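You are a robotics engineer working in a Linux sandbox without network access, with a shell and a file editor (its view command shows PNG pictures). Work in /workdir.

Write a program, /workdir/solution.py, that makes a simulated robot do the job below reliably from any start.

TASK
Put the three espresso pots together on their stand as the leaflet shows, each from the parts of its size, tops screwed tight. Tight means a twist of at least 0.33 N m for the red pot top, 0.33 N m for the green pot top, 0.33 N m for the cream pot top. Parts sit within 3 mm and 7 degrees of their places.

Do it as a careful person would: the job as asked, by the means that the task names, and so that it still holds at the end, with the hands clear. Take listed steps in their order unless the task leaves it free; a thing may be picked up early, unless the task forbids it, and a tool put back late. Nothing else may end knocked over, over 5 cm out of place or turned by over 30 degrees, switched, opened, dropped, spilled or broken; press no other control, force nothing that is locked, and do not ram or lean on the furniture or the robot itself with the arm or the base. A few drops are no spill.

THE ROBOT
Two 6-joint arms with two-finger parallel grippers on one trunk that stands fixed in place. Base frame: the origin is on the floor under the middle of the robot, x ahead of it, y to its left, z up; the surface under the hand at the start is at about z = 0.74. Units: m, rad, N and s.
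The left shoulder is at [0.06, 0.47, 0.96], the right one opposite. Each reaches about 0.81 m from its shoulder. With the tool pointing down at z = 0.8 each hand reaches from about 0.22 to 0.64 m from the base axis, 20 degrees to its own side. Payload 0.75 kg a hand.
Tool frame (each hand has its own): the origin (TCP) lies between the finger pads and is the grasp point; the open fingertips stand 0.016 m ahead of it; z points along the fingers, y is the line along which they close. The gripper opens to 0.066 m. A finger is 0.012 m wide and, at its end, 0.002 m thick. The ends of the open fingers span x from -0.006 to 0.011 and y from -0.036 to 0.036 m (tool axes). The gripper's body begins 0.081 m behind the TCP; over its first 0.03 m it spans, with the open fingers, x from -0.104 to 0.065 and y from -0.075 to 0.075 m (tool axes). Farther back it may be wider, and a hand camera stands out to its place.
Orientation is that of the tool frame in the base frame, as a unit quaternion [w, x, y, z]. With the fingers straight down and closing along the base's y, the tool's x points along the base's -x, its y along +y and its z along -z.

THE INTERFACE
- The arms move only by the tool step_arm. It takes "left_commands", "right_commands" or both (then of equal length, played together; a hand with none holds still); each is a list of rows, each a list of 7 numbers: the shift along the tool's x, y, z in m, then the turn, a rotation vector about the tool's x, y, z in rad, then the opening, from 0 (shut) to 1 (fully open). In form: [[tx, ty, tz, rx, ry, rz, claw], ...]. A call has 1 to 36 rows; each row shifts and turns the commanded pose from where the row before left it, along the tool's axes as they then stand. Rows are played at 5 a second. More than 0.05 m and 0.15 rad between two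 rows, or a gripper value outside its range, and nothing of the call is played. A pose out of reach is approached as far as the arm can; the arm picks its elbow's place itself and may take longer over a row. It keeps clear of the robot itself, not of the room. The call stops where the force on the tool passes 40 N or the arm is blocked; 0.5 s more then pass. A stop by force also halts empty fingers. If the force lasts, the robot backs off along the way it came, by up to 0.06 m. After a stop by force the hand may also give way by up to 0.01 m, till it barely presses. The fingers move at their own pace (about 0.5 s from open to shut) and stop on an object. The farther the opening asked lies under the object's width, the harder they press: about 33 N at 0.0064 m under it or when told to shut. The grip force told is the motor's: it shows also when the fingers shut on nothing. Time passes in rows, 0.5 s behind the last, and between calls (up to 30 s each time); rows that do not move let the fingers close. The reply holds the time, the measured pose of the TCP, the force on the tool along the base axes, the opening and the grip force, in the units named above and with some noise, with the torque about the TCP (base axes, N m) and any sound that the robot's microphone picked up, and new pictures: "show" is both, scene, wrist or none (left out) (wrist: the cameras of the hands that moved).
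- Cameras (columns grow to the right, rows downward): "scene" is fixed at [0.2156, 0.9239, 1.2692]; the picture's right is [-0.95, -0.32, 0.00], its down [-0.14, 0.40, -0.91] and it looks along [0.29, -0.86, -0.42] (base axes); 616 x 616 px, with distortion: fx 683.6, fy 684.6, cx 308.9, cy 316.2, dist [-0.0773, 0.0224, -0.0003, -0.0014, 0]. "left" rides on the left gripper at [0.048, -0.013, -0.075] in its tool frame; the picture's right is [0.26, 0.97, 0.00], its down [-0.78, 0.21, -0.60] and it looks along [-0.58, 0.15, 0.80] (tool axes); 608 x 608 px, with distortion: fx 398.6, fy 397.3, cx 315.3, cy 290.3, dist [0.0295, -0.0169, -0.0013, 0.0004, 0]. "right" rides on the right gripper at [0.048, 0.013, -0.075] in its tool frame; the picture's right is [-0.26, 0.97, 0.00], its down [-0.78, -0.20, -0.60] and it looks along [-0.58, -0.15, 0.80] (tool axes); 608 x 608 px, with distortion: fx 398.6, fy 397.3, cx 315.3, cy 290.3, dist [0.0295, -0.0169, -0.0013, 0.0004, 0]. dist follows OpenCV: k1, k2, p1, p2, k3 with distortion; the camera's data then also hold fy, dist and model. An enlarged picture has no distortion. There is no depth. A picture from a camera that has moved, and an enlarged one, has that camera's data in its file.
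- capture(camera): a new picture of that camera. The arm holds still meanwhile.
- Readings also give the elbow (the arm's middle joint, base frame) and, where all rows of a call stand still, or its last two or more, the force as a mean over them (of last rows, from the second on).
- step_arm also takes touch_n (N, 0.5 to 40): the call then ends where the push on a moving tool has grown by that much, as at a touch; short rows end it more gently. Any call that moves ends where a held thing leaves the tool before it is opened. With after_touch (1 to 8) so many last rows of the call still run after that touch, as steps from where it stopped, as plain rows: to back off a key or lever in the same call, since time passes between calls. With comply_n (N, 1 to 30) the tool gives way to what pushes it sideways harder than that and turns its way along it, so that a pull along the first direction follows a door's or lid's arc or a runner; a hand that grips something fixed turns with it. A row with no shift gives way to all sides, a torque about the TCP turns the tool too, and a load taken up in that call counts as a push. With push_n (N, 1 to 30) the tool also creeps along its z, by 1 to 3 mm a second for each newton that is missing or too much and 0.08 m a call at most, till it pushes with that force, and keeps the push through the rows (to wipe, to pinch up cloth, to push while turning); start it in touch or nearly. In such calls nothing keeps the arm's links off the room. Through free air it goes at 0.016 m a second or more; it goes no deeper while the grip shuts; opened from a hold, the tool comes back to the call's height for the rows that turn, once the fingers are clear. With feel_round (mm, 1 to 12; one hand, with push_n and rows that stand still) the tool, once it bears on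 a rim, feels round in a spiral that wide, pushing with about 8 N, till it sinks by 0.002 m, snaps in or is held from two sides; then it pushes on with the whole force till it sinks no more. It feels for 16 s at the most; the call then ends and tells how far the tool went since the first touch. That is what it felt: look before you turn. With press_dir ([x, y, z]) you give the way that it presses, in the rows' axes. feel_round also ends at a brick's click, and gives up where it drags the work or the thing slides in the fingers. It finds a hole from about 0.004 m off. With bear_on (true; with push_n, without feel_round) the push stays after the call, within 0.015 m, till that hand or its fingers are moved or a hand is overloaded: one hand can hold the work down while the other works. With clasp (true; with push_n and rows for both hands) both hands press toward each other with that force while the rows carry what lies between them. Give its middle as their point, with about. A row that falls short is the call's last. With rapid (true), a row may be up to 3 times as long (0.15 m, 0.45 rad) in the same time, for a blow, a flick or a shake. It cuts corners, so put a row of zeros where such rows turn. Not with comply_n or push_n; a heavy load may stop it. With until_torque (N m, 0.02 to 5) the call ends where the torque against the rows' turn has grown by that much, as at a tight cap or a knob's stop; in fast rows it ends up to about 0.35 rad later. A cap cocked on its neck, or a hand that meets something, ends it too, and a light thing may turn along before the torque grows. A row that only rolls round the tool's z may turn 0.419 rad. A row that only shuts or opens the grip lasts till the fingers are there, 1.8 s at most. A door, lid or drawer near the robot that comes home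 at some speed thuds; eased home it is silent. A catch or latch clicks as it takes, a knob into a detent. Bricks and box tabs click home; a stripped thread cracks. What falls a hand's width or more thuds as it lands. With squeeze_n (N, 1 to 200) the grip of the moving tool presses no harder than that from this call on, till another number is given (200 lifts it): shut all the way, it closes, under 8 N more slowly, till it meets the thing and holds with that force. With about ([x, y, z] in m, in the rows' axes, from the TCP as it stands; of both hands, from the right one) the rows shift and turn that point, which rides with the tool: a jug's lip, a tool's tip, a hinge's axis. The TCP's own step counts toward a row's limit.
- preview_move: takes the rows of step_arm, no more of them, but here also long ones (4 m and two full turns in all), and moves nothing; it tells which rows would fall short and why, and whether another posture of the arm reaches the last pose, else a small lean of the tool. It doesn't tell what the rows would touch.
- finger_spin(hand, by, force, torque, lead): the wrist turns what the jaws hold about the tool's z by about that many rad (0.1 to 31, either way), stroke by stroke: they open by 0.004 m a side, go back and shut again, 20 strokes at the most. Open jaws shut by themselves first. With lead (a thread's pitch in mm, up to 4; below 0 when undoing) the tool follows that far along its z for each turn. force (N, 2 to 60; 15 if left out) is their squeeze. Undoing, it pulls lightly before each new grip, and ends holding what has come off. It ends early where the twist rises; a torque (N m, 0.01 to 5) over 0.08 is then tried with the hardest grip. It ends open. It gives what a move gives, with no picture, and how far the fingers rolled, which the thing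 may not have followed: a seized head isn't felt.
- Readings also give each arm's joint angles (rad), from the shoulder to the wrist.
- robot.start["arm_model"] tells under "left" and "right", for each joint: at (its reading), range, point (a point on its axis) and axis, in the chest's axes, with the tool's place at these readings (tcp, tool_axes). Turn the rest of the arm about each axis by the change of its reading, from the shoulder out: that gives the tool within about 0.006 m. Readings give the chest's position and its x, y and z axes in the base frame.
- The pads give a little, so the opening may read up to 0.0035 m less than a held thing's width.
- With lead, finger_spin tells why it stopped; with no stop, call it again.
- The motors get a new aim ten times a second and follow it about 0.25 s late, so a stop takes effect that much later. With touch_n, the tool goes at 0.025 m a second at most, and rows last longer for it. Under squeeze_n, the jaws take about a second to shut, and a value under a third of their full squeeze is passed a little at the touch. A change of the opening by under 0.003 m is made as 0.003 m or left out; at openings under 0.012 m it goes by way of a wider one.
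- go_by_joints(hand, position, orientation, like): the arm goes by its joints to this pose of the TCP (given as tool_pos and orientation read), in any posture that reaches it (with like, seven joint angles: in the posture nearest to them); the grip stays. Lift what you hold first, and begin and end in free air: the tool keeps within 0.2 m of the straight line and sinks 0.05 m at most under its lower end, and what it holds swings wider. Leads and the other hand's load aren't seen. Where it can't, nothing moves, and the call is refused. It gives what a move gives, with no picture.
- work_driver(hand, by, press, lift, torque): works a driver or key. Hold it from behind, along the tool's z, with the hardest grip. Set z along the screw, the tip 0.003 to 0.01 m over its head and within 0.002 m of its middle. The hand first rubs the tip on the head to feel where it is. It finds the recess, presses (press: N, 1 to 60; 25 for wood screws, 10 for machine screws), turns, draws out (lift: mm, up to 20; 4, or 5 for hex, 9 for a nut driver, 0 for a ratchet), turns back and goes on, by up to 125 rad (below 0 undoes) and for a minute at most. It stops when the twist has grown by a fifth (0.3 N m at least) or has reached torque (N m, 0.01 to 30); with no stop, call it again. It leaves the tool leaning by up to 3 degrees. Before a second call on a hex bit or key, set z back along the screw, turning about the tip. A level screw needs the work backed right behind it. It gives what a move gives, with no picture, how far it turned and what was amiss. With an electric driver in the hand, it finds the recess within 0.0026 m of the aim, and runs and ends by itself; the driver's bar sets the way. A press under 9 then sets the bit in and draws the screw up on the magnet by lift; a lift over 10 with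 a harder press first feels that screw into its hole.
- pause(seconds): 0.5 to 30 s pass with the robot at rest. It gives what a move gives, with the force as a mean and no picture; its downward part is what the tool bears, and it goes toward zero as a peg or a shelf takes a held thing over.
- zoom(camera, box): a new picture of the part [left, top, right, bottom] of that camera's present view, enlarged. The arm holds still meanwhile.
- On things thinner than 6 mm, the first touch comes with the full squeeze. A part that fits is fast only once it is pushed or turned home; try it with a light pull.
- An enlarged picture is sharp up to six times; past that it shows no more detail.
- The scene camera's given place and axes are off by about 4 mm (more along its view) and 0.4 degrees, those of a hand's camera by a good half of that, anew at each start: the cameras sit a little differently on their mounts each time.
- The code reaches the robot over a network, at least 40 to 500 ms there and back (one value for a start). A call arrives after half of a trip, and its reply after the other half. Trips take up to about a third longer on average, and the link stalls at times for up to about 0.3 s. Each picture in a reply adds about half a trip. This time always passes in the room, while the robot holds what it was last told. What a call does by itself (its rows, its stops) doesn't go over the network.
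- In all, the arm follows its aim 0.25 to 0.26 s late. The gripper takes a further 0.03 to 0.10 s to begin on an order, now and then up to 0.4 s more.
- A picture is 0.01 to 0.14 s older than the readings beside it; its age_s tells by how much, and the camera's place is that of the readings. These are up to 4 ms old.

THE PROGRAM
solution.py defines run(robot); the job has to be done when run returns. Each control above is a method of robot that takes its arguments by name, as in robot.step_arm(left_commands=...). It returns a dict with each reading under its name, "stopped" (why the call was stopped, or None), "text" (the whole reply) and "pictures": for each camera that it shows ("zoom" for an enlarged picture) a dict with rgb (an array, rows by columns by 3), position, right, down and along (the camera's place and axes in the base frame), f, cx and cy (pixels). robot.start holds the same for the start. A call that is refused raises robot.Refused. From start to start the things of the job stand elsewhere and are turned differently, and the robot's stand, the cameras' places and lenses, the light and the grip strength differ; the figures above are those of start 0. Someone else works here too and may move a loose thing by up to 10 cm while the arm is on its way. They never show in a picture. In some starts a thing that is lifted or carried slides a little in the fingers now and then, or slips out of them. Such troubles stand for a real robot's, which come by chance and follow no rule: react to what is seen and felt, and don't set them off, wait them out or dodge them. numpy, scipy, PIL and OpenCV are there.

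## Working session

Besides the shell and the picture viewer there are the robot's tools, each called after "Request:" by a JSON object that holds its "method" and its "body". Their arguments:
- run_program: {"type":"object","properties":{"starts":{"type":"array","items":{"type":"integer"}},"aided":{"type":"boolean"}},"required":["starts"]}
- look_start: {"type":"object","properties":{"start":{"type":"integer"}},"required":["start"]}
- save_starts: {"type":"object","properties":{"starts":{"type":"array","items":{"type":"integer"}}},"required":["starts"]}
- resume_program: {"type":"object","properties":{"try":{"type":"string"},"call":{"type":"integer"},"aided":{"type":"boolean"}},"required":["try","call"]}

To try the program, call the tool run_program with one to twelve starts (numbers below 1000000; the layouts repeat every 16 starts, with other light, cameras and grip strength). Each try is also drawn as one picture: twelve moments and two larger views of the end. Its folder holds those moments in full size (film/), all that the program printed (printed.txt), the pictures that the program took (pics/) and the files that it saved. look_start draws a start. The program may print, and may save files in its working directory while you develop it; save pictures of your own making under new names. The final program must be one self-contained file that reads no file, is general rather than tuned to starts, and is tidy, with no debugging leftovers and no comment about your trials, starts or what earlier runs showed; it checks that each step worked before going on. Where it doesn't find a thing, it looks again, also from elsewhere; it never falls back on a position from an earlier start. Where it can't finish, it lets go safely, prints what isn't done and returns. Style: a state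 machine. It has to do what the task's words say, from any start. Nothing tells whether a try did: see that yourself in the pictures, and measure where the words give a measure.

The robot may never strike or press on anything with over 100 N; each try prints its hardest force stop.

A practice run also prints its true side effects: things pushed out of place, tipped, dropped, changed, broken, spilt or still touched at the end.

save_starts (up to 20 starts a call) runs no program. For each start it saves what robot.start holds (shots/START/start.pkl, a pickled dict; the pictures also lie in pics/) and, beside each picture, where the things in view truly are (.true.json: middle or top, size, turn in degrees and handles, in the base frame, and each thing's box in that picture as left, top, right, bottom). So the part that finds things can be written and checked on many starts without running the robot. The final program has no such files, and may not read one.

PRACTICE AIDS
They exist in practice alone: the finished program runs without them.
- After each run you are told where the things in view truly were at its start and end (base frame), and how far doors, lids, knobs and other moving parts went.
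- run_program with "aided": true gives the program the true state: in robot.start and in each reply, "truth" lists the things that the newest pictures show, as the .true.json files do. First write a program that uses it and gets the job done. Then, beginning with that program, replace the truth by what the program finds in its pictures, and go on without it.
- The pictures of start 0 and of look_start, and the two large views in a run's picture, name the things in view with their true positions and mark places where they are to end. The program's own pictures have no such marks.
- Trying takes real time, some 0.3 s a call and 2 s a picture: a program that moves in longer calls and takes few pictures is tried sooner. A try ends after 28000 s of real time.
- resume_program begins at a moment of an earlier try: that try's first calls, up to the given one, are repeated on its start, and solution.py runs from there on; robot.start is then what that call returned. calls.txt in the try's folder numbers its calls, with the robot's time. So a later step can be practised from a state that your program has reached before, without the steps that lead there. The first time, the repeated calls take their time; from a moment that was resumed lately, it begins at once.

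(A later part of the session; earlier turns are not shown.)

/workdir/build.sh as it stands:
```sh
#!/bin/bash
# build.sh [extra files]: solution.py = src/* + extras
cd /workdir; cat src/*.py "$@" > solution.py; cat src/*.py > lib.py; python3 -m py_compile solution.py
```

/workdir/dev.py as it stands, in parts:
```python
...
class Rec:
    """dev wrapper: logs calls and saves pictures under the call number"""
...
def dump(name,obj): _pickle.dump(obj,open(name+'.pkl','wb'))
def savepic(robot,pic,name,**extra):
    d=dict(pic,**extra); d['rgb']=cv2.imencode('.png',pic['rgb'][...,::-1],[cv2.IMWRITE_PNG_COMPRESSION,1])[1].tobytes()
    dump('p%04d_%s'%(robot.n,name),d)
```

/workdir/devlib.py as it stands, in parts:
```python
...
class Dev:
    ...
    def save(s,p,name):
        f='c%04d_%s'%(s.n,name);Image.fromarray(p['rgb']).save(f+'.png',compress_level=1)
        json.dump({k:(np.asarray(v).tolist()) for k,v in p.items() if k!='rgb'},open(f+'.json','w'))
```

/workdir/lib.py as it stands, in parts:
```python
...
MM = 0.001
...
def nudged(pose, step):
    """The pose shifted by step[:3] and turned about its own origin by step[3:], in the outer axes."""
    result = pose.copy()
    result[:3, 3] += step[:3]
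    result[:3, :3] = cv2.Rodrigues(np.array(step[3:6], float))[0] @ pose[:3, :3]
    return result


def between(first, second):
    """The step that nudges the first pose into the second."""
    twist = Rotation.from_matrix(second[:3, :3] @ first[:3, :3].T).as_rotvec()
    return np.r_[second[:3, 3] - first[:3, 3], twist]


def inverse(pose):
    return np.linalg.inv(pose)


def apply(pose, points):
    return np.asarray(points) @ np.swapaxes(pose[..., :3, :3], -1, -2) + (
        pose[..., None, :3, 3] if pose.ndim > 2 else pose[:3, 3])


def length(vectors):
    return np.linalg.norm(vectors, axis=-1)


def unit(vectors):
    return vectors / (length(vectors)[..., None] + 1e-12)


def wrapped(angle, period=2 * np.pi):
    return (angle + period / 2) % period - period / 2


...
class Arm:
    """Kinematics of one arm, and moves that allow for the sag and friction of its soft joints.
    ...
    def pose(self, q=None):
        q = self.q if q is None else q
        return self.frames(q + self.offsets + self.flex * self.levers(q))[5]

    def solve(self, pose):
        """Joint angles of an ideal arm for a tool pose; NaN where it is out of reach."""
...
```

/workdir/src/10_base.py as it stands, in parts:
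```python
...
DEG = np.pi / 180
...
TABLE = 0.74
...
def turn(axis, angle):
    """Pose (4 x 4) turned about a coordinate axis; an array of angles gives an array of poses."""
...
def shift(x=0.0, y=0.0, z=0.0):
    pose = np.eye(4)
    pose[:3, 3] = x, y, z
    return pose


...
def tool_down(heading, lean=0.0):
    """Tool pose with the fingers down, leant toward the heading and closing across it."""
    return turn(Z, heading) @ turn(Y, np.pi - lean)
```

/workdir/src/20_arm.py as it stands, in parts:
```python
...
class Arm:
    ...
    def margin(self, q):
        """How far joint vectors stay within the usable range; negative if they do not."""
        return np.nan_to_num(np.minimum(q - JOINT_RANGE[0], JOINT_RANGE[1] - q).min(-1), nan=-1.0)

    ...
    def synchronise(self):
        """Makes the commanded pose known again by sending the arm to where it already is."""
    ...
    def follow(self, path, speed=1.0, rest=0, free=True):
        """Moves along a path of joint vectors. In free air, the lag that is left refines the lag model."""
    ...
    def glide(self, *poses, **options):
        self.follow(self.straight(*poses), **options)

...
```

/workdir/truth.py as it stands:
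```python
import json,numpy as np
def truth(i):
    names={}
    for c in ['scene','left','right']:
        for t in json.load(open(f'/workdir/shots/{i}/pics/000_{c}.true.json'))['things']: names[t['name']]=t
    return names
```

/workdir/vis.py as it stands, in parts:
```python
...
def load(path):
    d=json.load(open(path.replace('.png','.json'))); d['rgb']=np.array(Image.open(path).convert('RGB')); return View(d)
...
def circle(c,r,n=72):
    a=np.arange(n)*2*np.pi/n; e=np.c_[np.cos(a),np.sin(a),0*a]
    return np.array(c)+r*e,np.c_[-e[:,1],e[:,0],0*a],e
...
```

```bash
cd /workdir && cat > src/30_vision.py <<'E'


# ---------------------------------------------------------------- pictures and edge fitting

class View:
    """A picture with its camera's pose, and the part of it that the fingers cover."""

    def __init__(self, picture, pose):
        self.rgb, self.pose = picture["rgb"], pose
        self.focal = np.array([picture["f"], picture.get("fy", picture["f"])])
        self.centre = np.array([picture["cx"], picture["cy"]])
        self.distortion = np.array(picture.get("dist", np.zeros(5)), float)
        self.size = np.array(self.rgb.shape[1::-1])
        self.image = cv2.GaussianBlur(self.rgb.astype(np.float32), (0, 0), 0.8)
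        self.covered = np.zeros(self.rgb.shape[:2], np.uint8)

    @property
    def eye(self):
        return self.pose[:3, 3]

    def project(self, points):
        local = (np.asarray(points) - self.eye) @ self.pose[:3, :3]
        depth = np.maximum(local[..., 2], 5 * MM)
        x, y = local[..., 0] / depth, local[..., 1] / depth
        k1, k2, p1, p2, k3 = self.distortion
        r2 = np.minimum(x * x + y * y, 2.0)
        gain = 1 + r2 * (k1 + r2 * (k2 + r2 * k3))
        return np.stack([x * gain + 2 * p1 * x * y + p2 * (r2 + 2 * x * x),
                         y * gain + p1 * (r2 + 2 * y * y) + 2 * p2 * x * y], -1) * self.focal + self.centre

    def scale(self, point):
        """Pixels per metre at a point."""
        return self.focal[0] / max((point - self.eye) @ self.pose[:3, 2], 0.02)

    def cover(self, hulls):
        for hull in hulls:
            corners = np.clip(self.project(hull), -20000, 20000).astype(np.int32)
            cv2.fillConvexPoly(self.covered, cv2.convexHull(corners), 1)

    def shows(self, pixels):
        inside = np.all((pixels > 3) & (pixels < self.size - 4), axis=-1)
        index = np.clip(pixels, 0, self.size - 1).astype(int)
        return inside & (self.covered[index[..., 1], index[..., 0]] == 0)

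    def sample(self, pixels, image=None):
        grid = np.asarray(pixels, np.float32)
        grid = grid if grid.ndim == 3 else grid[None]
        values = cv2.remap(self.image if image is None else image, grid[..., 0], grid[..., 1], cv2.INTER_LINEAR,
                           borderMode=cv2.BORDER_REPLICATE)
        return values if np.ndim(pixels) == 3 else values[0]

    def find_edges(self, pixels, normals, signed, reach):
        """Offset along each normal to the likeliest edge within reach, and its strength."""
        steps = np.arange(-reach - 1.5, reach + 1.51, 0.5)
        line = pixels[:, None] + normals[:, None] * steps[:, None]
        side = normals[:, None, ::-1] * [1.5, -1.5]
        profile = sum(self.sample(line + k * side) for k in (-1, 0, 1)) / 3
        change = profile[:, 2:] - profile[:, :-2]
        slope = np.where(signed[:, None], change.mean(2), length(change) / np.sqrt(3))
        middle, steps = slope[:, 1:-1], steps[2:-2]
        peak = (middle >= slope[:, :-2]) & (middle > slope[:, 2:]) & (middle > 1.0)
        merit = np.where(peak, np.abs(middle) ** 0.7 * np.exp(-0.5 * (1.3 * steps / reach) ** 2), 0)
        row, best = np.arange(len(pixels)), merit.argmax(1)
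        a, b, c = (slope[row, best + k] for k in range(3))
        return steps[best] + 0.25 * (a - c) / np.minimum(a - 2 * b + c, -1e-6), np.where(merit.max(1) > 0, b, 0)


class Outline:
    """The edges of a shape that one view should show, as points with normals in the picture.

    A shape lists an edge point as nine numbers: its place, its tangent, and the direction
    of the brighter side (zero if that may be either).
    """

    def __init__(self, shape, pose, view, hiders=()):
        edges = shape.edges(apply(inverse(pose), view.eye))
        points = apply(pose, edges[:, :3])
        keep = view.shows(view.project(points))
        for hider in hiders:
            back = inverse(hider.pose)
            keep[keep] = ~hider.shape.hides(apply(back, points[keep]), apply(back, view.eye), 1 * MM)
        self.view, self.local = view, edges[keep, :3]
        self.pixels = view.project(points[keep])
        along, bright = (view.project(apply(pose, self.local + 1e-4 * edges[keep, k:k + 3])) - self.pixels
                         for k in (3, 6))
        self.normals = unit(along)[:, ::-1] * [1, -1]
        self.normals[(bright * self.normals).sum(1) < 0] *= -1
        self.signed = edges[keep, 6:].any(1)
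        self.offsets, self.strengths = np.zeros((2, len(self.local)))

    def search(self, reach):
        if len(self.local):
            self.offsets, self.strengths = self.view.find_edges(self.pixels, self.normals, self.signed, reach)
        return self

    def misses(self, pose):
        """Distances in pixels from the edges found to the shape at this pose."""
        return ((self.view.project(apply(pose, self.local)) - self.pixels) * self.normals).sum(1) - self.offsets


class Fit:
    """Pose of a shape that best matches the edges in some views, held near a prior by its spread.

    The spread gives standard deviations of a step (shift, turn) in the given axes.
    """

    def __init__(self, shape, prior, spread, views, reaches, hiders=(), start=None, axes=np.eye(3)):
        self.pose = prior if start is None else start
        stiffness = np.kron(np.eye(2), axes.T) / np.array(spread)[:, None]
        for reach in reaches:
            pixels = [max(1.5, reach * view.scale(self.pose[:3, 3])) for view in views]
            self.outlines = [Outline(shape, self.pose, v, hiders).search(p) for v, p in zip(views, pixels)]
            counts = [len(outline.local) for outline in self.outlines]
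            soft = np.repeat(np.maximum(np.array(pixels) / 5, 0.5), counts)
            strengths = np.concatenate([outline.strengths for outline in self.outlines])
            trust = np.clip(strengths / 8, 0, 1) * 0.1 / soft ** 2
            slope = np.stack([self.misses(nudged(self.pose, step)) for step in np.eye(6) * 1e-6], 1)
            slope = (slope - self.misses(self.pose)[:, None]) / 1e-6
            for width in (4, 2, 1, 1):
                misses = self.misses(self.pose)
                weights = trust / (1 + (misses / soft / width) ** 2) ** 1.5
                self.information = slope.T @ (slope * weights[:, None])
                pull = slope.T @ (weights * misses) + stiffness.T @ stiffness @ between(prior, self.pose)
                self.pose = nudged(self.pose, -np.linalg.solve(self.information + stiffness.T @ stiffness, pull))
        self.count = len(strengths)
        hits = np.clip(strengths / 5, 0, 1) * np.exp(-0.5 * (self.misses(self.pose) / (1.6 * soft)) ** 2)
        self.support = hits.sum() / (self.count + 10)

    def misses(self, pose):
        return np.concatenate([outline.misses(pose) for outline in self.outlines])


def line_edge(start, end, bright=(0, 0, 0), count=20):
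    start, end = np.array(start, float), np.array(end, float)
    shares = (np.arange(count)[:, None] + 0.5) / count
    return np.hstack([start + shares * (end - start), np.tile([*unit(end - start), *bright], (count, 1))])


def ring_edge(radius, height, outward=0, upward=0, sides=0, count=60):
    """A level circle or polygon; the brighter side lies so far outward and upward of it."""
    angle = (np.arange(count) + 0.5) * 2 * np.pi / count
    facing = angle - wrapped(angle - np.pi / sides, 2 * np.pi / sides) if sides else angle
    radius = radius * np.cos(np.pi / sides) / np.cos(angle - facing) if sides else radius
    cos, sin, one = np.cos(facing), np.sin(facing), np.ones(count)
    return np.stack([radius * np.cos(angle), radius * np.sin(angle), height * one, -sin, cos, 0 * one,
                     outward * cos, outward * sin, upward * one], 1)
E
cat > dv.py <<'E'
from lib import *
import pickle,json,glob,os,sys
from PIL import Image
np.set_printoptions(precision=3,suppress=True,linewidth=200)
def oldpic(path):
    d=json.load(open(path.replace('.png','.json'))); d['rgb']=np.array(Image.open(path).convert('RGB')); return d
def loadpic(f):
    d=pickle.load(open(f,'rb')); d['rgb']=cv2.imdecode(np.frombuffer(d['rgb'],np.uint8),1)[...,::-1].copy(); return d
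def drawo(o,pose=None,im=None,k=1,col=(255,0,0)):
    v=o.view
    if im is None: im=cv2.resize(v.rgb,None,fx=k,fy=k,interpolation=cv2.INTER_CUBIC)
    px=o.pixels if pose is None else v.project(apply(pose,o.local))
    m=o.misses(pose) if pose is not None else o.offsets
    for u,s,e in zip((px+.5)*k-.5,o.strengths,m):
        cv2.circle(im,(int(u[0]*16),int(u[1]*16)),12,(0,0,255) if (s>2 and abs(e)<1.2) else col,-1,cv2.LINE_AA,4)
    return im
def sheet(ims,cols,size=None,out='v/a.png',labels=None):
    if size: ims=[cv2.resize(i,(size,int(size*i.shape[0]/i.shape[1])),interpolation=cv2.INTER_AREA if size<i.shape[1] else cv2.INTER_CUBIC) for i in ims]
    h=max(i.shape[0] for i in ims);w=max(i.shape[1] for i in ims);R=(len(ims)+cols-1)//cols
    M=np.zeros((h*R,w*cols,3),np.uint8)
    for k,i in enumerate(ims):
        M[k//cols*h:k//cols*h+i.shape[0],k%cols*w:k%cols*w+i.shape[1]]=i
        if labels is not None:
            cv2.putText(M,str(labels[k]),(k%cols*w+3,k//cols*h+13),0,.45,(0,0,0),3);cv2.putText(M,str(labels[k]),(k%cols*w+3,k//cols*h+13),0,.45,(255,255,0))
    Image.fromarray(M).save(out)
class R0: start=pickle.load(open('/workdir/shots/0/start.pkl','rb'))
E
cat > fing.py <<'E'
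from dv import *
# params mm: A(x,y,z) B(x,y,z) C(x,y) @z=-30, D0(x,y)@z=14, D1(x,y)@z=-10
P0=np.array([6,0,16,-6,0,16,-22,0,6.5,2.5,15,12.])
class Fing:
    def __init__(s,w,P):s.w,s.P=w,P
    def edges(s,eye):
        P=s.P*MM;E=[]
        for sg in(1,-1):
            f=lambda x,y,z:np.array([x,sg*(y+s.w/2),z])
            A,B=f(*P[:3]),f(*P[3:6])
            E+=[line_edge(A*.85+B*.15,B*.85+A*.15,(0,-sg,1),8),line_edge(B*.95+f(P[6],P[7],-.03)*.05,f(P[6],P[7],-.03),(-1,-sg,0)),line_edge(f(P[8],P[9],.014),f(P[10],P[11],-.01),(0,sg,1))]
        return np.vstack(E)
sets=[]
for st in(1,2,3):
    for h in('left','right'):
        M=Arm(R0,h).mount;M[:3,3]=[.0476,.0128*(1 if h=='right' else -1),-.0753]
        fs=sorted(glob.glob(f'runs/005_start{st}/c*_{h}_*.png'))[:4]
        sets.append([M,[(View(oldpic(f),M),int(f.split('_')[-1][:-4])*1e-4) for f in fs],np.eye(4)])
P=P0.copy()
sp=[3*MM]*3+[.004]*3
for it,reach in enumerate((0,5,3,2,1.5,1.5)):
    O=[]
    for S in sets:
        if it==0:
            v,w=S[1][0];S[2]=Fit(Fing(w,P),np.eye(4),sp,[v],np.array([8,6,4,3,2])*MM).pose
        O.append([Outline(Fing(w,P),S[2],v).search(reach*3 or 20) for v,w in S[1]])
    def res(z):
        r=[]
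        for i,(S,Os) in enumerate(zip(sets,O)):
            x=z[12+6*i:18+6*i];T=nudged(np.eye(4),x*sp)
            for (v,w),o in zip(S[1],Os):
                e=Fing(w,P).edges(None);keep=v.shows(v.project(apply(S[2],e[:,:3])))
                o.local=Fing(w,z[:12]).edges(None)[keep,:3]
                r.append(o.misses(T)*(o.strengths>5)*.5)
            r.append(x)
        r.append((z[:12]-P0)/[9,.3,.2,9,.3,.2,9,9,9,9,9,9])
        return np.concatenate(r)
    r=least_squares(res,np.r_[P,np.ravel([between(np.eye(4),S[2])/sp for S in sets])],loss='soft_l1',f_scale=1.,max_nfev=12)
    P=r.x[:12]
    for i,S in enumerate(sets):S[2]=nudged(np.eye(4),r.x[12+6*i:18+6*i]*sp)
    print(P.round(2),np.median(np.abs(r.fun))*2)
for S in sets:print(between(np.eye(4),S[2])*1e3)
sheet([drawo(Outline(Fing(w,P),S[2],v).search(2)) for S in(sets[0],sets[3]) for v,w in S[1][::3]],2)
E
./build.sh; python3 fing.py
```

```text
[  3.19  -0.38  16.02  -0.78   0.55  15.95 -22.04   4.49   8.8    1.72  13.43  14.18] 0.4168128536860012
[  3.63  -0.02  16.05  -1.99   0.08  15.94 -18.07   4.56   8.44   3.18  13.35  13.26] 0.15398117033365274
[  5.23  -0.02  16.01  -1.81  -0.02  15.99 -18.41   4.62   8.41   3.    13.24  13.45] 0.11942571619312506
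[  5.98   0.02  16.01  -1.81  -0.03  15.99 -18.3    4.56   8.41   2.95  13.25  13.41] 0.10474793356537822
[  5.81   0.02  16.01  -1.8   -0.03  15.99 -18.32   4.57   8.42   2.96  13.25  13.42] 0.1048915911915277
[  5.79   0.02  16.01  -1.81  -0.03  15.99 -18.3    4.56   8.42   2.95  13.25  13.42] 0.10534728498743706
[-1.022  3.057  1.192  0.04   0.326  3.562]
[ 1.548  0.631 -0.593 -1.585  0.801  0.047]
[ 0.707  0.757  0.135 -0.77  -0.158  3.711]
[ 0.81   0.366 -0.748 -2.112 -0.028  2.228]
[-2.366  3.238  0.459 -1.591 -1.878  1.921]
[ 0.785  0.962 -0.882 -3.421  0.75   0.148]
```

View /workdir/v/a.png

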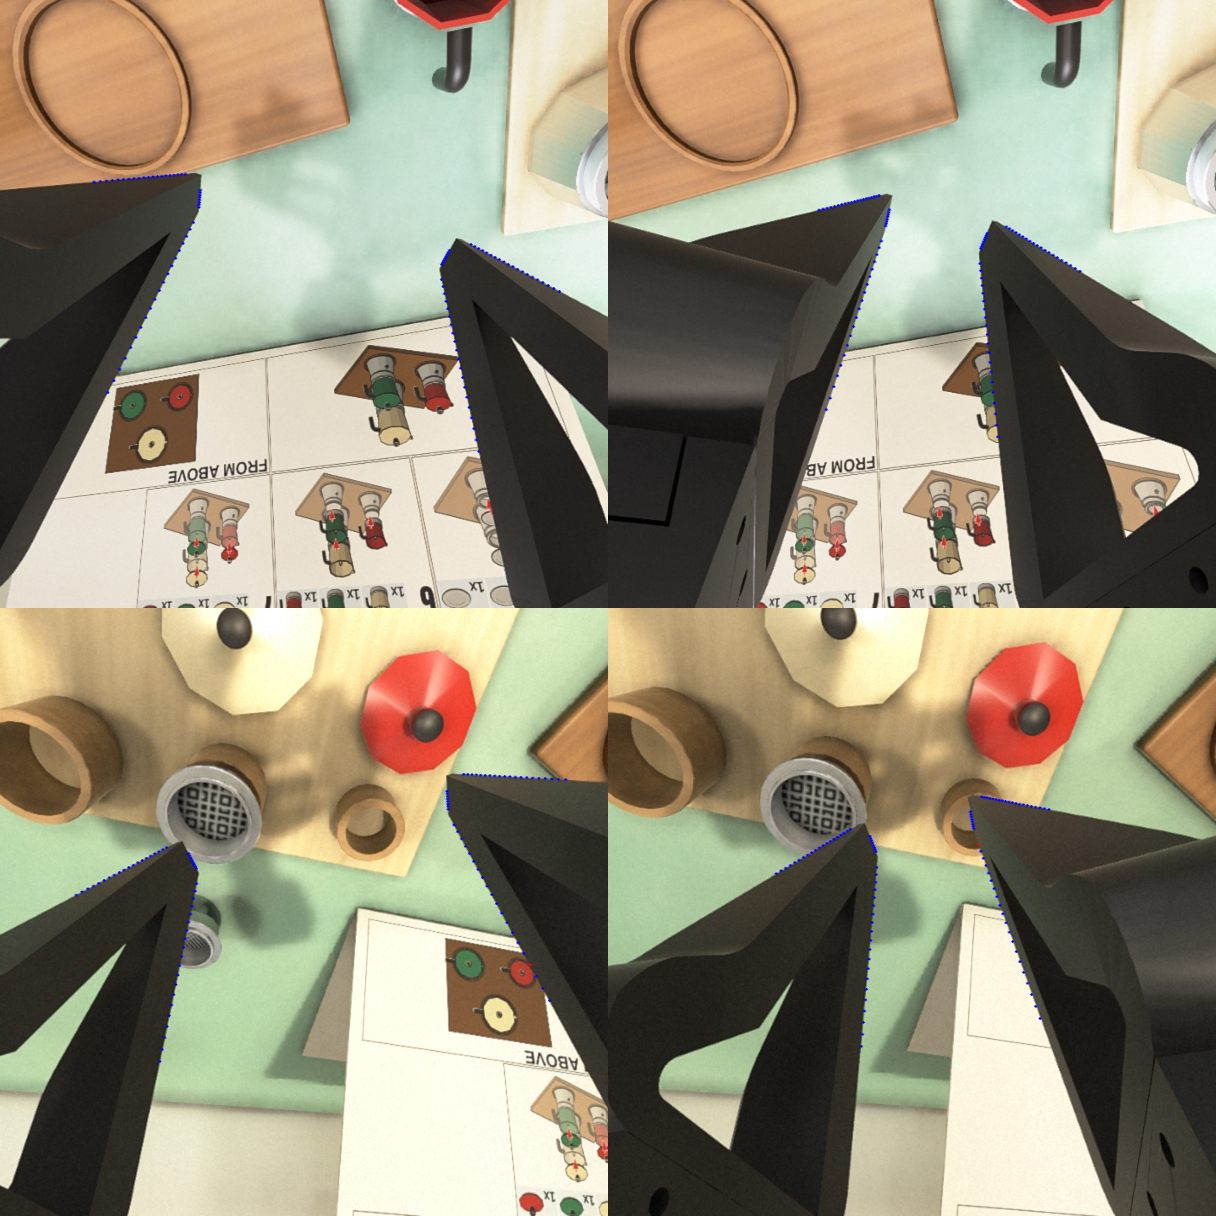

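```bash
cd /workdir && python3 - <<'E'
from truth import *
np.set_printoptions(precision=2,suppress=True,linewidth=200)
for i in range(16):
    T=truth(i);g=lambda k:np.array([t['centre'][:2] for n,t in T.items() if k in n]).reshape(-1,2)
    s=T['pot stand'];b=g('pot boiler');r=np.vstack([g('basket'),g('lid')]);d=np.vstack([g('gasket'),g('disc')])
    ex=[(n,t['centre'],t['yaw']) for n,t in T.items() if 'leaf' in n or 'board' in n or 'top' in n]
    print(i,len(T),np.array(s['centre'][:2]),'boil',b.min(0),b.max(0),'loose',r.min(0),r.max(0),'tray',d.min(0),d.max(0),ex)
E
```

```text
0 16 [ 0.47 -0.04] boil [0.36 0.22] [0.76 0.27] loose [ 0.41 -0.57] [ 0.76 -0.33] tray [ 0.38 -0.44] [ 0.46 -0.26] []
1 16 [0.42 0.13] boil [0.3  0.36] [0.56 0.43] loose [ 0.45 -0.35] [ 0.7  -0.03] tray [ 0.33 -0.25] [ 0.41 -0.07] []
2 16 [0.45 0.03] boil [0.38 0.28] [0.79 0.33] loose [ 0.48 -0.54] [ 0.7 -0.2] tray [ 0.31 -0.38] [ 0.4 -0.2] []
3 16 [0.47 0.01] boil [0.3  0.21] [0.65 0.23] loose [ 0.29 -0.57] [ 0.63 -0.06] tray [ 0.33 -0.45] [ 0.41 -0.27] []
4 16 [ 0.47 -0.08] boil [0.29 0.09] [0.7  0.25] loose [ 0.45 -0.54] [ 0.72 -0.29] tray [ 0.33 -0.45] [ 0.41 -0.27] []
5 16 [0.47 0.05] boil [0.32 0.26] [0.58 0.3 ] loose [ 0.34 -0.45] [ 0.75 -0.13] tray [ 0.33 -0.35] [ 0.41 -0.17] []
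6 16 [ 0.56 -0.05] boil [0.38 0.15] [0.6  0.18] loose [ 0.44 -0.63] [ 0.7  -0.32] tray [ 0.38 -0.5 ] [ 0.46 -0.32] []
7 16 [0.59 0.07] boil [0.42 0.28] [0.65 0.36] loose [ 0.49 -0.46] [ 0.75 -0.17] tray [ 0.43 -0.35] [ 0.51 -0.17] []
8 16 [ 0.45 -0.06] boil [0.32 0.14] [0.61 0.26] loose [ 0.46 -0.56] [ 0.75 -0.23] tray [ 0.33 -0.45] [ 0.41 -0.27] []
9 16 [0.57 0.06] boil [0.4 0.1] [0.68 0.31] loose [ 0.59 -0.47] [ 0.76 -0.1 ] tray [ 0.43 -0.35] [ 0.51 -0.17] []
10 16 [ 0.5  -0.08] boil [0.34 0.12] [0.58 0.14] loose [ 0.29 -0.59] [ 0.7  -0.15] tray [ 0.33 -0.5 ] [ 0.41 -0.32] []
11 16 [0.52 0.  ] boil [0.32 0.22] [0.57 0.29] loose [ 0.44 -0.49] [ 0.73 -0.22] tray [ 0.38 -0.4 ] [ 0.46 -0.22] []
12 16 [ 0.51 -0.05] boil [0.3  0.17] [0.56 0.23] loose [ 0.3  -0.56] [ 0.67 -0.06] tray [ 0.31 -0.43] [ 0.4  -0.26] []
13 16 [0.47 0.02] boil [0.31 0.22] [0.59 0.26] loose [ 0.33 -0.5 ] [ 0.69 -0.16] tray [ 0.33 -0.4 ] [ 0.41 -0.22] []
14 16 [ 0.51 -0.09] boil [0.35 0.14] [0.5  0.39] loose [ 0.3  -0.62] [ 0.63 -0.15] tray [ 0.33 -0.5 ] [ 0.41 -0.32] []
15 16 [0.42 0.06] boil [0.32 0.25] [0.56 0.32] loose [ 0.47 -0.45] [ 0.71 -0.1 ] tray [ 0.31 -0.34] [ 0.39 -0.16] []
```

```bash
cd /workdir && cat > src/40_shapes.py <<'E'


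# ---------------------------------------------------------------- shapes

class Fingers:
    """Both fingers at an opening, in the tool frame. Lengths of one finger are in mm from its inner face."""

    TIP = np.array([3.0, 0, 16]) * MM
    BLADE = [(-1.8, 0, 16), (7.8, 0, 16), (7.8, 2.2, 16), (-1.8, 2.2, 16),
             (-19, 4.7, -32), (-19, 23, -32), (22, 4.7, -32), (18, 23, -32)]
    KNUCKLE = [(x, y, z) for y in (4.7, 25) for x, z in ((-19, -32), (24, -32), (33, -42), (33, -56), (20, -70), (-27, -58))]

    def __init__(self, opening):
        self.opening = opening

    def both(self, points):
        points = np.array(points) * MM + [0, self.opening / 2, 0]
        return points, points * [1, -1, 1]

    def hulls(self, margin=0.7 * MM):
        return [hull + margin * np.sign(hull - hull.mean(0)) for hull in self.both(self.BLADE) + self.both(self.KNUCKLE)]

    def edges(self, eye):
        corners = self.both([(4.7, 0, 16), (-0.7, 0, 16), (-2.6, 0.2, 13.7), (-18.3, 4.56, -30),
                             (8.42, 2.95, 14), (13.25, 13.42, -10)])
        return np.vstack([edge for side, c in zip((1, -1), corners) for edge in (
            line_edge(c[0], c[1], (0, -side, 1), 10), line_edge(c[2], c[3], (-1, -side, 0), 30),
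            line_edge(c[4], c[5], (0, side, 1), 30))])


class Stand:
    """The board with its three ring seats; the origin lies under its middle."""

    HALF = np.array([125, 108.5]) * MM
    DECK, RING_TOP, RING_WALL = 13.5 * MM, 18 * MM, 4.5 * MM
    SEATS = np.array([(-72.0, -55.25), (68.27, -53.25), (0.17, 55.13)]) * MM
    OUTER = np.array([37.6, 41.6, 45.6]) * MM

    def edges(self, eye):
        found = []
        for seat, outer in zip(self.SEATS, self.OUTER):
            for radius, facing in ((outer, 1), (outer - self.RING_WALL, -1)):
                for height, upward in ((self.RING_TOP, 1), (self.DECK, -1)):
                    ring = ring_edge(radius, height, upward=upward)
                    outward = unit(ring[:, :2])
                    ring[:, :2] += seat
                    found.append(ring[facing * (outward * unit(eye - ring[:, :3])[:, :2]).sum(1) > 0.15])
        corners = np.array([(1, 1), (-1, 1), (-1, -1), (1, -1)]) * (self.HALF - 0.6 * MM)
        for a, b in zip(corners, np.roll(corners, -1, 0)):
            outward = unit(a + b)
            if outward @ (eye[:2] - a) < 0:
                found.append(line_edge([*a, self.DECK - 0.6 * MM], [*b, self.DECK - 0.6 * MM], [*outward, 0], 40))
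        return np.vstack(found)
E
cat > src/50_hand.py <<'E'


# ---------------------------------------------------------------- an arm with its camera

class Hand(Arm):
    """An arm that looks with its camera."""

    def __init__(self, robot, side):
        super().__init__(robot, side)
        self.lens = robot.start["pictures"][side]
        self.sightings = []

    def look(self, at=None, radius=None):
        """A new view; enlarged to this radius round a point, if one is given."""
        camera = self.pose() @ self.mount
        if at is None:
            picture = self.robot.capture(camera=self.side)["pictures"][self.side]
        else:
            whole = View(self.lens, camera)
            half = int(np.clip(radius * whole.scale(at), 60, whole.size.min() // 2))
            column, row = np.clip(whole.project(at), half, whole.size - half).astype(int).tolist()
            box = [column - half, row - half, column + half, row + half]
            picture = self.robot.zoom(camera=self.side, box=box)["pictures"]["zoom"]
        return self.view_of(picture)

    def view_of(self, picture):
        view = View(picture, self.pose() @ self.mount)
        view.hand, view.joints = self, self.q.copy()
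        view.cover([apply(self.pose(), hull) for hull in Fingers(self.opening).hulls()])
        return view

    def find_mount(self, picture):
        """Corrects the camera's place on the gripper by where it sees the fingers. True if it saw them well."""
        fit = Fit(Fingers(self.opening), np.eye(4), [3 * MM] * 3 + [0.003] * 3, [View(picture, self.mount)],
                  np.array([8, 6, 4, 2, 1, 0.6]) * MM)
        if fit.support > 0.6:
            self.mount = inverse(fit.pose) @ self.mount
        return fit.support > 0.6

    def facing(self, target, distance, orientation):
        """The tool pose in this orientation that has the target between the fingertips in the picture."""
        eye = self.mount[:3, 3]
        pose = orientation.copy()
        pose[:3, 3] = target - orientation[:3, :3] @ (eye + distance * unit(Fingers.TIP + [6 * MM, 0, 0] - eye))
        return pose

    def heading_to(self, point):
        return np.arctan2(point[1] - self.shoulder[1], point[0] - self.shoulder[0])


class Calibration:
    """Joint offsets and flex of both arms, and the stand's place, from sightings of the stand."""

    def __init__(self, hands, stand):
        self.hands, self.stand, self.first = hands, stand, stand
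        self.values = np.zeros(3 + 12 * len(hands))

    def add(self, view, fit):
        """Notes where the stand was relative to the camera, and how sure that is."""
        axes = np.kron(np.eye(2), view.pose[:3, :3])
        doubt = np.linalg.inv(fit.information + np.eye(6)) + np.diag([0.4 * MM] * 3 + [0.0015] * 3) ** 2
        weight = np.linalg.cholesky(np.linalg.inv(axes.T @ doubt @ axes)).T
        view.hand.sightings.append((view.joints, inverse(view.pose) @ fit.pose, weight))

    def adopt(self, values):
        self.values = values
        self.stand = nudged(self.first, np.array([values[0], values[1], 0, 0, 0, values[2] * 4]) * 0.03)
        for hand, own in zip(self.hands, values[3:].reshape(-1, 12)):
            hand.offsets, hand.flex = 0.04 * own[:6], 0.03 * own[6:]

    def misses(self, values):
        self.adopt(values)
        found = [values]
        for hand in self.hands:
            if hand.sightings:
                joints, seen, weights = map(np.array, zip(*hand.sightings))
                expected = inverse(hand.pose(joints) @ hand.mount) @ self.stand
                twist = Rotation.from_matrix(seen[:, :3, :3] @ np.swapaxes(expected[:, :3, :3], 1, 2)).as_rotvec()
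                found.append((weights @ np.c_[seen[:, :3, 3] - expected[:, :3, 3], twist][..., None]).ravel())
        return np.concatenate(found)

    def solve(self):
        self.adopt(least_squares(self.misses, self.values, loss="soft_l1", f_scale=2.0, max_nfev=15).x)
E
cat > exp.py <<'E'
def run(robot):
    robot=Rec(robot); T=dict(robot.truth)
    hands=[Hand(robot,s) for s in('left','right')]
    st=T['pot stand']; stand=shift(*st['centre'][:2],TABLE)@turn(Z,st['yaw']*DEG)
    cal=Calibration(hands,stand); dump('truth',T)
    def go(h,P): h.follow(np.linspace(h.goal,h.joints(P),20),rest=1)
    def park(h): go(h,shift(.3,-h.mirror*.47,1.03)@tool_down(0))
    def snap(h,name,at=None,r=None):
        keep={}
        vo=h.view_of; h.view_of=lambda p:(keep.update(p=p),vo(p))[1]
        v=h.look(at,r); del h.view_of
        savepic(robot,keep['p'],name,side=h.side,q=h.q,opening=h.opening); return v,keep['p']
    for h in hands:
        h.synchronise(); park(h)
    for h in hands:
        print(h.find_mount(snap(h,'park')[1]),h.mount[:3,3]*1e3)
        c=stand[:3,3]; az=h.heading_to(c)
        for k,(dist,lean,roll,side) in enumerate([(.33,0,0,0),(.25,.1,-1.,0),(.25,.1,1.,0),(.22,.35,0,.3),(.22,.35,0,-.3),(.22,.4,2.2,0),(.22,.4,-2.2,0),(.2,-.2,0,0)]):
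            for extra in np.arange(0,.9,.05):
                P=h.facing(cal.stand[:3,3],dist,tool_down(az,lean+extra)@turn(X,side)@turn(Z,roll))
                if h.margin(h.joints(P))>.08:break
            else: continue
            if P[2,3]<.86: P[2,3]=.86
            if h.margin(h.joints(P))<0: continue
            go(h,P); v,_=snap(h,'stand')
            best=None
            starts=[cal.stand] if k>0 else [nudged(cal.stand,np.array([x,y,0,0,0,0])*.018) for x in(-1,0,1) for y in(-1,0,1)]
            for s0 in starts:
                f=Fit(Stand(),s0,[.02]*3+[.06]*3,[v],np.array([14,10,7,5,3,2,1.5])*MM)
                if best is None or f.support>best.support:best=f
            print(h.side,k,round(extra,2),best.count,round(best.support,2),between(cal.stand,best.pose)*1e3)
            if best.support>.45: cal.add(v,best);cal.solve()
        park(h)
    for h in hands: print(h.offsets*1e3,h.flex*1e3)
    print(between(stand,cal.stand)*1e3,np.abs(cal.misses(cal.values)[27:]).mean())
    dump('cal',dict(stand=cal.stand,**{h.side:(h.offsets,h.flex,h.mount,h.sightings) for h in hands}))
    for h in hands:
        for dy,x in((.12,.38),(.3,.36),(.48,.38),(.48,.6),(.3,.62),(.1,.6)):
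            c=np.array([x,cal.stand[1,3]-h.mirror*dy,TABLE]);az=h.heading_to(c)
            for lean in np.arange(-.25,.9,.05):
                P=h.facing(c,.34,tool_down(az*.6,lean))
                if h.margin(h.joints(P))>.08:break
            go(h,P);snap(h,'survey')
        for n,t in T.items():
            c=np.array(t['centre'])
            if n=='pot stand' or ('boiler' in n)!=(h.side=='left'):continue
            if 'boiler' not in n and (len(n)+int(st['yaw']))%2: continue
            az=h.heading_to(c)
            for roll in(-.9,.9):
                for lean in np.arange(0,.9,.05):
                    P=h.facing(c,.18 if 'boiler' in n else .165,tool_down(az,lean)@turn(Z,roll))
                    P[2,3]=max(P[2,3],.86 if 'boiler' in n else .835)
                    if h.margin(h.joints(P))>.08:break
                if lean>.3:continue
                up=shift(z=.04)
                h.glide(up@h.pose(h.goal)) if h.pose()[2,3]<.88 else 0
                go(h,up@P);h.glide(P,rest=1);snap(h,n.replace(' ','_'),c,max(t['size'])*.6+.012)
        h.glide(up@h.pose(h.goal));park(h)
E
./build.sh dev.py exp.py
```

```text
(no output)
```

Request:
{"method": "run_program", "body": {"starts": [0,2,5], "aided": true}}

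```text
start 0: the program ran to its end; ended at 249 s after 136 calls; force stops 0; side effects: none; picture: runs/007_start0/film.png
truly, at the start (base frame, m): pot stand middle [0.471, -0.042, 0.749], turned -71.0 degrees; small pot boiler middle [0.518, 0.223, 0.773], turned -152.0 degrees; small coffee basket middle [0.712, -0.334, 0.763], turned -54.0 degrees; small gasket middle [0.459, -0.348, 0.757], turned -91.0 degrees; small filter disc middle [0.377, -0.434, 0.757], turned -91.0 degrees; red pot lid middle [0.564, -0.542, 0.756], turned -92.0 degrees; medium pot boiler middle [0.761, 0.249, 0.769], turned 99.0 degrees; medium coffee basket middle [0.712, -0.418, 0.767], turned 77.0 degrees; medium gasket middle [0.457, -0.436, 0.757], turned -91.0 degrees; medium filter disc middle [0.38, -0.258, 0.757], turned -91.0 degrees; green pot lid middle [0.414, -0.554, 0.756], turned 140.0 degrees; large pot boiler middle [0.358, 0.27, 0.781], turned -4.0 degrees; large coffee basket middle [0.755, -0.571, 0.771], turned 111.0 degrees; large gasket middle [0.46, -0.26, 0.757], turned -91.0 degrees; large filter disc middle [0.379, -0.346, 0.757], turned -91.0 degrees; cream pot lid middle [0.541, -0.349, 0.764], turned -91.0 degrees
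truly, at the end (base frame, m): pot stand middle [0.471, -0.042, 0.749], turned -71.0 degrees; small pot boiler middle [0.518, 0.223, 0.773], turned -152.0 degrees; small coffee basket middle [0.712, -0.334, 0.763], turned -54.0 degrees; small gasket middle [0.459, -0.348, 0.757], turned -91.0 degrees; small filter disc middle [0.377, -0.434, 0.757], turned -91.0 degrees; red pot lid middle [0.564, -0.542, 0.756], turned -92.0 degrees; medium pot boiler middle [0.761, 0.249, 0.769], turned 99.0 degrees; medium coffee basket middle [0.712, -0.418, 0.767], turned 77.0 degrees; medium gasket middle [0.457, -0.436, 0.757], turned -91.0 degrees; medium filter disc middle [0.38, -0.258, 0.757], turned -91.0 degrees; green pot lid middle [0.414, -0.554, 0.756], turned 140.0 degrees; large pot boiler middle [0.358, 0.27, 0.781], turned -4.0 degrees; large coffee basket middle [0.755, -0.571, 0.771], turned 111.0 degrees; large gasket middle [0.46, -0.26, 0.757], turned -91.0 degrees; large filter disc middle [0.379, -0.346, 0.757], turned -91.0 degrees; cream pot lid middle [0.541, -0.349, 0.764], turned -91.0 degrees
True [ 49.0795 -13.6836 -77.1035]
left 0 0.05 355 0.79 [ -3.6999   9.3717  -3.9421  35.343   22.8375 -60.679 ]
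left 1 0.15 344 0.86 [  3.492    1.6219  -0.5248   0.5755 -10.4904  -0.231 ]
left 2 0.05 352 0.84 [ 0.1166 -0.4197 -0.6801  2.6704 -2.8286  0.262 ]
left 3 0.0 280 0.87 [-0.5622  0.8388 -1.0762  1.2204  2.0817  3.7914]
left 4 0.0 282 0.88 [-0.4218 -0.1262  0.3229  0.5694  2.4648 -0.5708]
left 5 0.0 289 0.87 [-0.2866  0.4649 -0.3657  1.7127 -3.1559  1.9182]
left 6 0.0 191 0.85 [ 0.3027  0.2774 -0.0777 -4.7613 -1.6063  1.801 ]
left 7 0.35 256 0.89 [ 0.0164 -0.3156 -0.1887 -0.6377  1.1174  0.4488]
True [ 46.8715  13.9013 -74.52  ]
right 0 0.0 350 0.82 [-18.1626 -16.5505  -6.8805 -31.1992  65.8549 -25.619 ]
right 1 0.0 321 0.89 [ 0.4695  0.0046  0.2851 -0.9028 -0.7897 -0.6783]
right 2 0.0 320 0.9 [ 0.0902 -0.3403 -0.4975  5.7717  3.2734  0.9757]
right 3 0.0 327 0.84 [ 0.1002 -0.9636 -0.8908 -0.3682  1.5842 -1.2494]
right 4 0.0 335 0.87 [ 0.3196  0.4385  0.6974 -1.8088 -2.3367 -1.5742]
right 5 0.0 295 0.9 [-0.0197 -0.5405 -0.1572  3.0337 -2.1847 -0.2939]
right 6 0.0 321 0.88 [-0.2513  0.6161 -0.1866  1.0119 -4.4503 -1.1675]
right 7 0.15 258 0.9 [0.532  0.8867 0.1195 0.8998 1.0628 0.2115]
[  5.2508   6.4969 -13.342   -1.2756 -27.7359 -54.3798] [-0.     -0.9025 -8.6637  3.9951  5.5213 -0.    ]
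[ 15.6992  -0.1502  -3.1527 -32.8895 -60.5089 -15.0691] [-0.      1.7949 -9.0426  2.4849  7.2005  0.    ]
[10.5899  1.5248  0.      0.      0.     -1.104 ] 0.5330340602341074

start 2: the program ran to its end; ended at 221 s after 116 calls; force stops 0; side effects: none; picture: runs/007_start2/film.png
truly, at the start (base frame, m): pot stand middle [0.449, 0.027, 0.749], turned -26.0 degrees; small pot boiler middle [0.785, 0.303, 0.765], turned 101.0 degrees; small coffee basket middle [0.661, -0.317, 0.763], turned 37.0 degrees; small gasket middle [0.396, -0.289, 0.757], turned -94.0 degrees; small filter disc middle [0.31, -0.371, 0.757], turned -94.0 degrees; red pot lid middle [0.503, -0.199, 0.764], turned -164.0 degrees; medium pot boiler middle [0.553, 0.332, 0.777], turned 174.0 degrees; medium coffee basket middle [0.558, -0.3, 0.777], turned -94.0 degrees; medium gasket middle [0.39, -0.376, 0.757], turned -94.0 degrees; medium filter disc middle [0.323, -0.195, 0.757], turned -94.0 degrees; green pot lid middle [0.696, -0.536, 0.756], turned -64.0 degrees; large pot boiler middle [0.377, 0.282, 0.781], turned 1.0 degrees; large coffee basket middle [0.514, -0.535, 0.771], turned -150.0 degrees; large gasket middle [0.403, -0.201, 0.757], turned -94.0 degrees; large filter disc middle [0.317, -0.283, 0.757], turned -94.0 degrees; cream pot lid middle [0.478, -0.294, 0.764], turned -94.0 degrees
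truly, at the end (base frame, m): pot stand middle [0.449, 0.027, 0.749], turned -26.0 degrees; small pot boiler middle [0.785, 0.303, 0.765], turned 101.0 degrees; small coffee basket middle [0.661, -0.317, 0.763], turned 37.0 degrees; small gasket middle [0.396, -0.289, 0.757], turned -94.0 degrees; small filter disc middle [0.31, -0.371, 0.757], turned -94.0 degrees; red pot lid middle [0.503, -0.199, 0.764], turned -164.0 degrees; medium pot boiler middle [0.553, 0.332, 0.777], turned 174.0 degrees; medium coffee basket middle [0.558, -0.3, 0.777], turned -94.0 degrees; medium gasket middle [0.39, -0.376, 0.757], turned -94.0 degrees; medium filter disc middle [0.323, -0.195, 0.757], turned -94.0 degrees; green pot lid middle [0.696, -0.536, 0.756], turned -64.0 degrees; large pot boiler middle [0.377, 0.282, 0.781], turned 1.0 degrees; large coffee basket middle [0.514, -0.535, 0.771], turned -150.0 degrees; large gasket middle [0.403, -0.201, 0.757], turned -94.0 degrees; large filter disc middle [0.317, -0.283, 0.757], turned -94.0 degrees; cream pot lid middle [0.478, -0.294, 0.764], turned -94.0 degrees
True [ 46.9941 -13.6216 -75.7005]
left 0 0.0 356 0.85 [-0.9711  5.2152 -1.9883  7.9263 12.7707 11.1053]
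left 1 0.0 296 0.88 [-1.0708  0.0201 -0.5144 -3.336   2.4721  0.6895]
left 2 0.0 323 0.82 [-1.1717 -0.0459 -0.1514  2.9248 -3.5445  1.5505]
left 3 0.0 345 0.83 [ 0.3063  0.0702 -0.405   1.8473 -2.4041  2.1129]
left 4 0.0 361 0.9 [ 0.1874 -0.1128  0.0136 -0.7982 -0.1378 -1.782 ]
left 5 0.0 362 0.86 [-0.4065  0.075   0.3279  1.1016 -1.6431  0.9649]
left 6 0.0 244 0.85 [ 0.234   0.3672  0.4514 -1.1002 -1.4043 -0.586 ]
left 7 0.15 289 0.88 [ 0.2045 -0.1472  0.2153  1.8738 -3.4815  2.0306]
True [ 46.9129  12.4877 -74.7394]
right 0 0.0 318 0.85 [ -0.8523   3.4476   0.7346  -4.0828 -20.8716  18.9084]
right 1 0.0 296 0.91 [-0.4797  0.5458 -0.5518 -2.8795 -3.1844  1.2496]
right 2 0.05 290 0.9 [ 1.0428 -0.0607  0.0027  3.3647  2.6379  1.3135]
right 3 0.0 356 0.9 [ 0.4882  0.372   0.7117  0.6729  3.5982 -4.576 ]
right 4 0.0 310 0.89 [-0.7658  0.0038 -0.8679 -1.4022 -2.0921 -0.3972]
right 5 0.0 256 0.89 [-0.0055 -0.6927 -0.2118  2.3746 -2.246   3.6479]
right 6 0.0 318 0.9 [-0.9024 -0.0729 -0.4532 -0.5354 -1.7708  1.6047]
right 7 0.25 297 0.9 [ 0.5336  0.1908 -0.0089  0.0165  1.2599 -2.4404]
[ -6.2773   6.1713 -10.2562   5.107   -4.3865  14.5787] [-0.     -1.5127 -9.4335  1.4285 -3.9314 -0.    ]
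[-16.4112  -6.1603  10.0414  22.0251   5.5173  12.0402] [  0.       1.0444  -6.0424 -11.5487  -8.6168   0.    ]
[ 1.3907 -2.0793  0.      0.      0.     -9.239 ] 0.49545200334467615

start 5: the program ran to its end; ended at 251 s after 148 calls; force stops 0; side effects: none; picture: runs/007_start5/film.png
truly, at the start (base frame, m): pot stand middle [0.474, 0.049, 0.749], turned -95.0 degrees; small pot boiler middle [0.465, 0.283, 0.773], turned -66.0 degrees; small coffee basket middle [0.651, -0.269, 0.763], turned -38.0 degrees; small gasket middle [0.408, -0.26, 0.757], turned -90.0 degrees; small filter disc middle [0.328, -0.348, 0.757], turned -90.0 degrees; red pot lid middle [0.529, -0.398, 0.763], turned 79.0 degrees; medium pot boiler middle [0.577, 0.264, 0.775], turned -101.0 degrees; medium coffee basket middle [0.557, -0.128, 0.759], turned 1.0 degrees; medium gasket middle [0.408, -0.348, 0.757], turned -90.0 degrees; medium filter disc middle [0.328, -0.172, 0.757], turned -90.0 degrees; green pot lid middle [0.338, -0.446, 0.756], turned 111.0 degrees; large pot boiler middle [0.315, 0.302, 0.781], turned 145.0 degrees; large coffee basket middle [0.747, -0.334, 0.771], turned -179.0 degrees; large gasket middle [0.408, -0.172, 0.757], turned -90.0 degrees; large filter disc middle [0.328, -0.26, 0.757], turned -90.0 degrees; cream pot lid middle [0.49, -0.26, 0.764], turned -90.0 degrees
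truly, at the end (base frame, m): pot stand middle [0.474, 0.049, 0.749], turned -95.0 degrees; small pot boiler middle [0.465, 0.283, 0.773], turned -66.0 degrees; small coffee basket middle [0.651, -0.269, 0.763], turned -38.0 degrees; small gasket middle [0.408, -0.26, 0.757], turned -90.0 degrees; small filter disc middle [0.328, -0.348, 0.757], turned -90.0 degrees; red pot lid middle [0.515, -0.462, 0.756], turned 73.0 degrees; medium pot boiler middle [0.577, 0.264, 0.775], turned -101.0 degrees; medium coffee basket middle [0.557, -0.128, 0.759], turned 1.0 degrees; medium gasket middle [0.408, -0.348, 0.757], turned -90.0 degrees; medium filter disc middle [0.328, -0.172, 0.757], turned -90.0 degrees; green pot lid middle [0.338, -0.446, 0.756], turned 111.0 degrees; large pot boiler middle [0.315, 0.302, 0.781], turned 145.0 degrees; large coffee basket middle [0.747, -0.334, 0.771], turned -179.0 degrees; large gasket middle [0.408, -0.172, 0.757], turned -90.0 degrees; large filter disc middle [0.328, -0.26, 0.757], turned -90.0 degrees; cream pot lid middle [0.49, -0.26, 0.764], turned -90.0 degrees
True [ 48.1835 -13.8821 -74.6344]
left 0 0.0 310 0.7 [  7.922  -11.8551   2.7664 -10.2912 -42.9959 -24.3023]
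left 1 0.0 315 0.79 [ 0.4223  0.3805 -0.6034 -5.5173 -0.6252 -2.3311]
left 2 0.0 333 0.82 [-0.0104 -0.3945 -0.4208  0.5329 -7.2969  1.1587]
left 3 0.0 317 0.85 [-0.4333  1.1514 -0.6599  5.4292 -4.9683  1.6145]
left 4 0.0 315 0.82 [ 0.503   0.6508 -0.1036  2.635   0.3845  0.0845]
left 5 0.0 314 0.8 [-0.3602 -0.0726 -0.3529 -3.5398 -7.5109  3.4176]
left 6 0.0 263 0.78 [-0.207   0.5073 -0.2605 -2.4716  0.3283 -0.8689]
left 7 0.1 221 0.77 [ 0.7486 -1.0284 -0.0854 -2.6421 -1.4606 -0.5351]
True [ 40.7779   9.9482 -70.1501]
right 0 0.1 323 0.84 [-3.5093  8.6265 -2.3031 17.4019 33.3215 30.3646]
right 1 0.05 331 0.88 [ 0.5014 -0.4969 -0.5332  4.8894 -8.06    0.4489]
right 2 0.15 309 0.86 [ 0.5475 -0.3608 -0.6434  0.962   1.404  -0.0876]
right 3 0.0 282 0.89 [ 0.5172 -0.1842  0.0192 -2.8295 -0.3791 -3.1755]
right 4 0.0 269 0.88 [ 0.7344  0.0189  0.4234  0.378  -2.9635 -1.43  ]
right 5 0.0 197 0.81 [-0.3859 -0.1833 -0.1947  2.2638 -5.6594  1.3534]
right 6 0.0 272 0.83 [-0.2122 -0.024   0.0972 -1.1662 -6.2854 -1.1566]
right 7 0.35 245 0.87 [ 0.2253  0.0826 -0.2224 -1.9991 -1.0849  0.4975]
[ 14.7035  -4.5707   5.4109 -25.216   43.5629  -7.8561] [ -0.       0.0961 -14.7853 -11.466    9.1846  -0.    ]
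[ 20.0152  -2.2399   0.2358 -41.6623   2.9155  42.1596] [-0.     -1.5284  3.5244  2.6478  6.5269  0.    ]
[-4.4736  1.1314  0.      0.      0.     -2.1712] 0.49108662289625454
```

```bash
cd /workdir && python3 - <<'E'
from dv import *
fs=[f for s in(0,2,5) for f in sorted(glob.glob(f'runs/007_start{s}/p*.pkl')) if not any(k in f for k in('park','stand','survey'))]
print(len(fs))
sel=[]
for k in('boiler','basket','gasket','disc','lid'):
    g=[f for f in fs if k in f];print(k,len(g));sel+=[g[int(i)] for i in np.linspace(0,len(g)-1,5)]
sheet([loadpic(f)['rgb'] for f in sel],5,320,labels=[f[14:-4] for f in sel])
fs=sorted(glob.glob('runs/007_start5/p*survey.pkl'))
sheet([loadpic(f)['rgb'] for f in fs],4,380,out='v/b.png')
E
```

```text
49
boiler 14
basket 5
gasket 8
disc 10
lid 12
```

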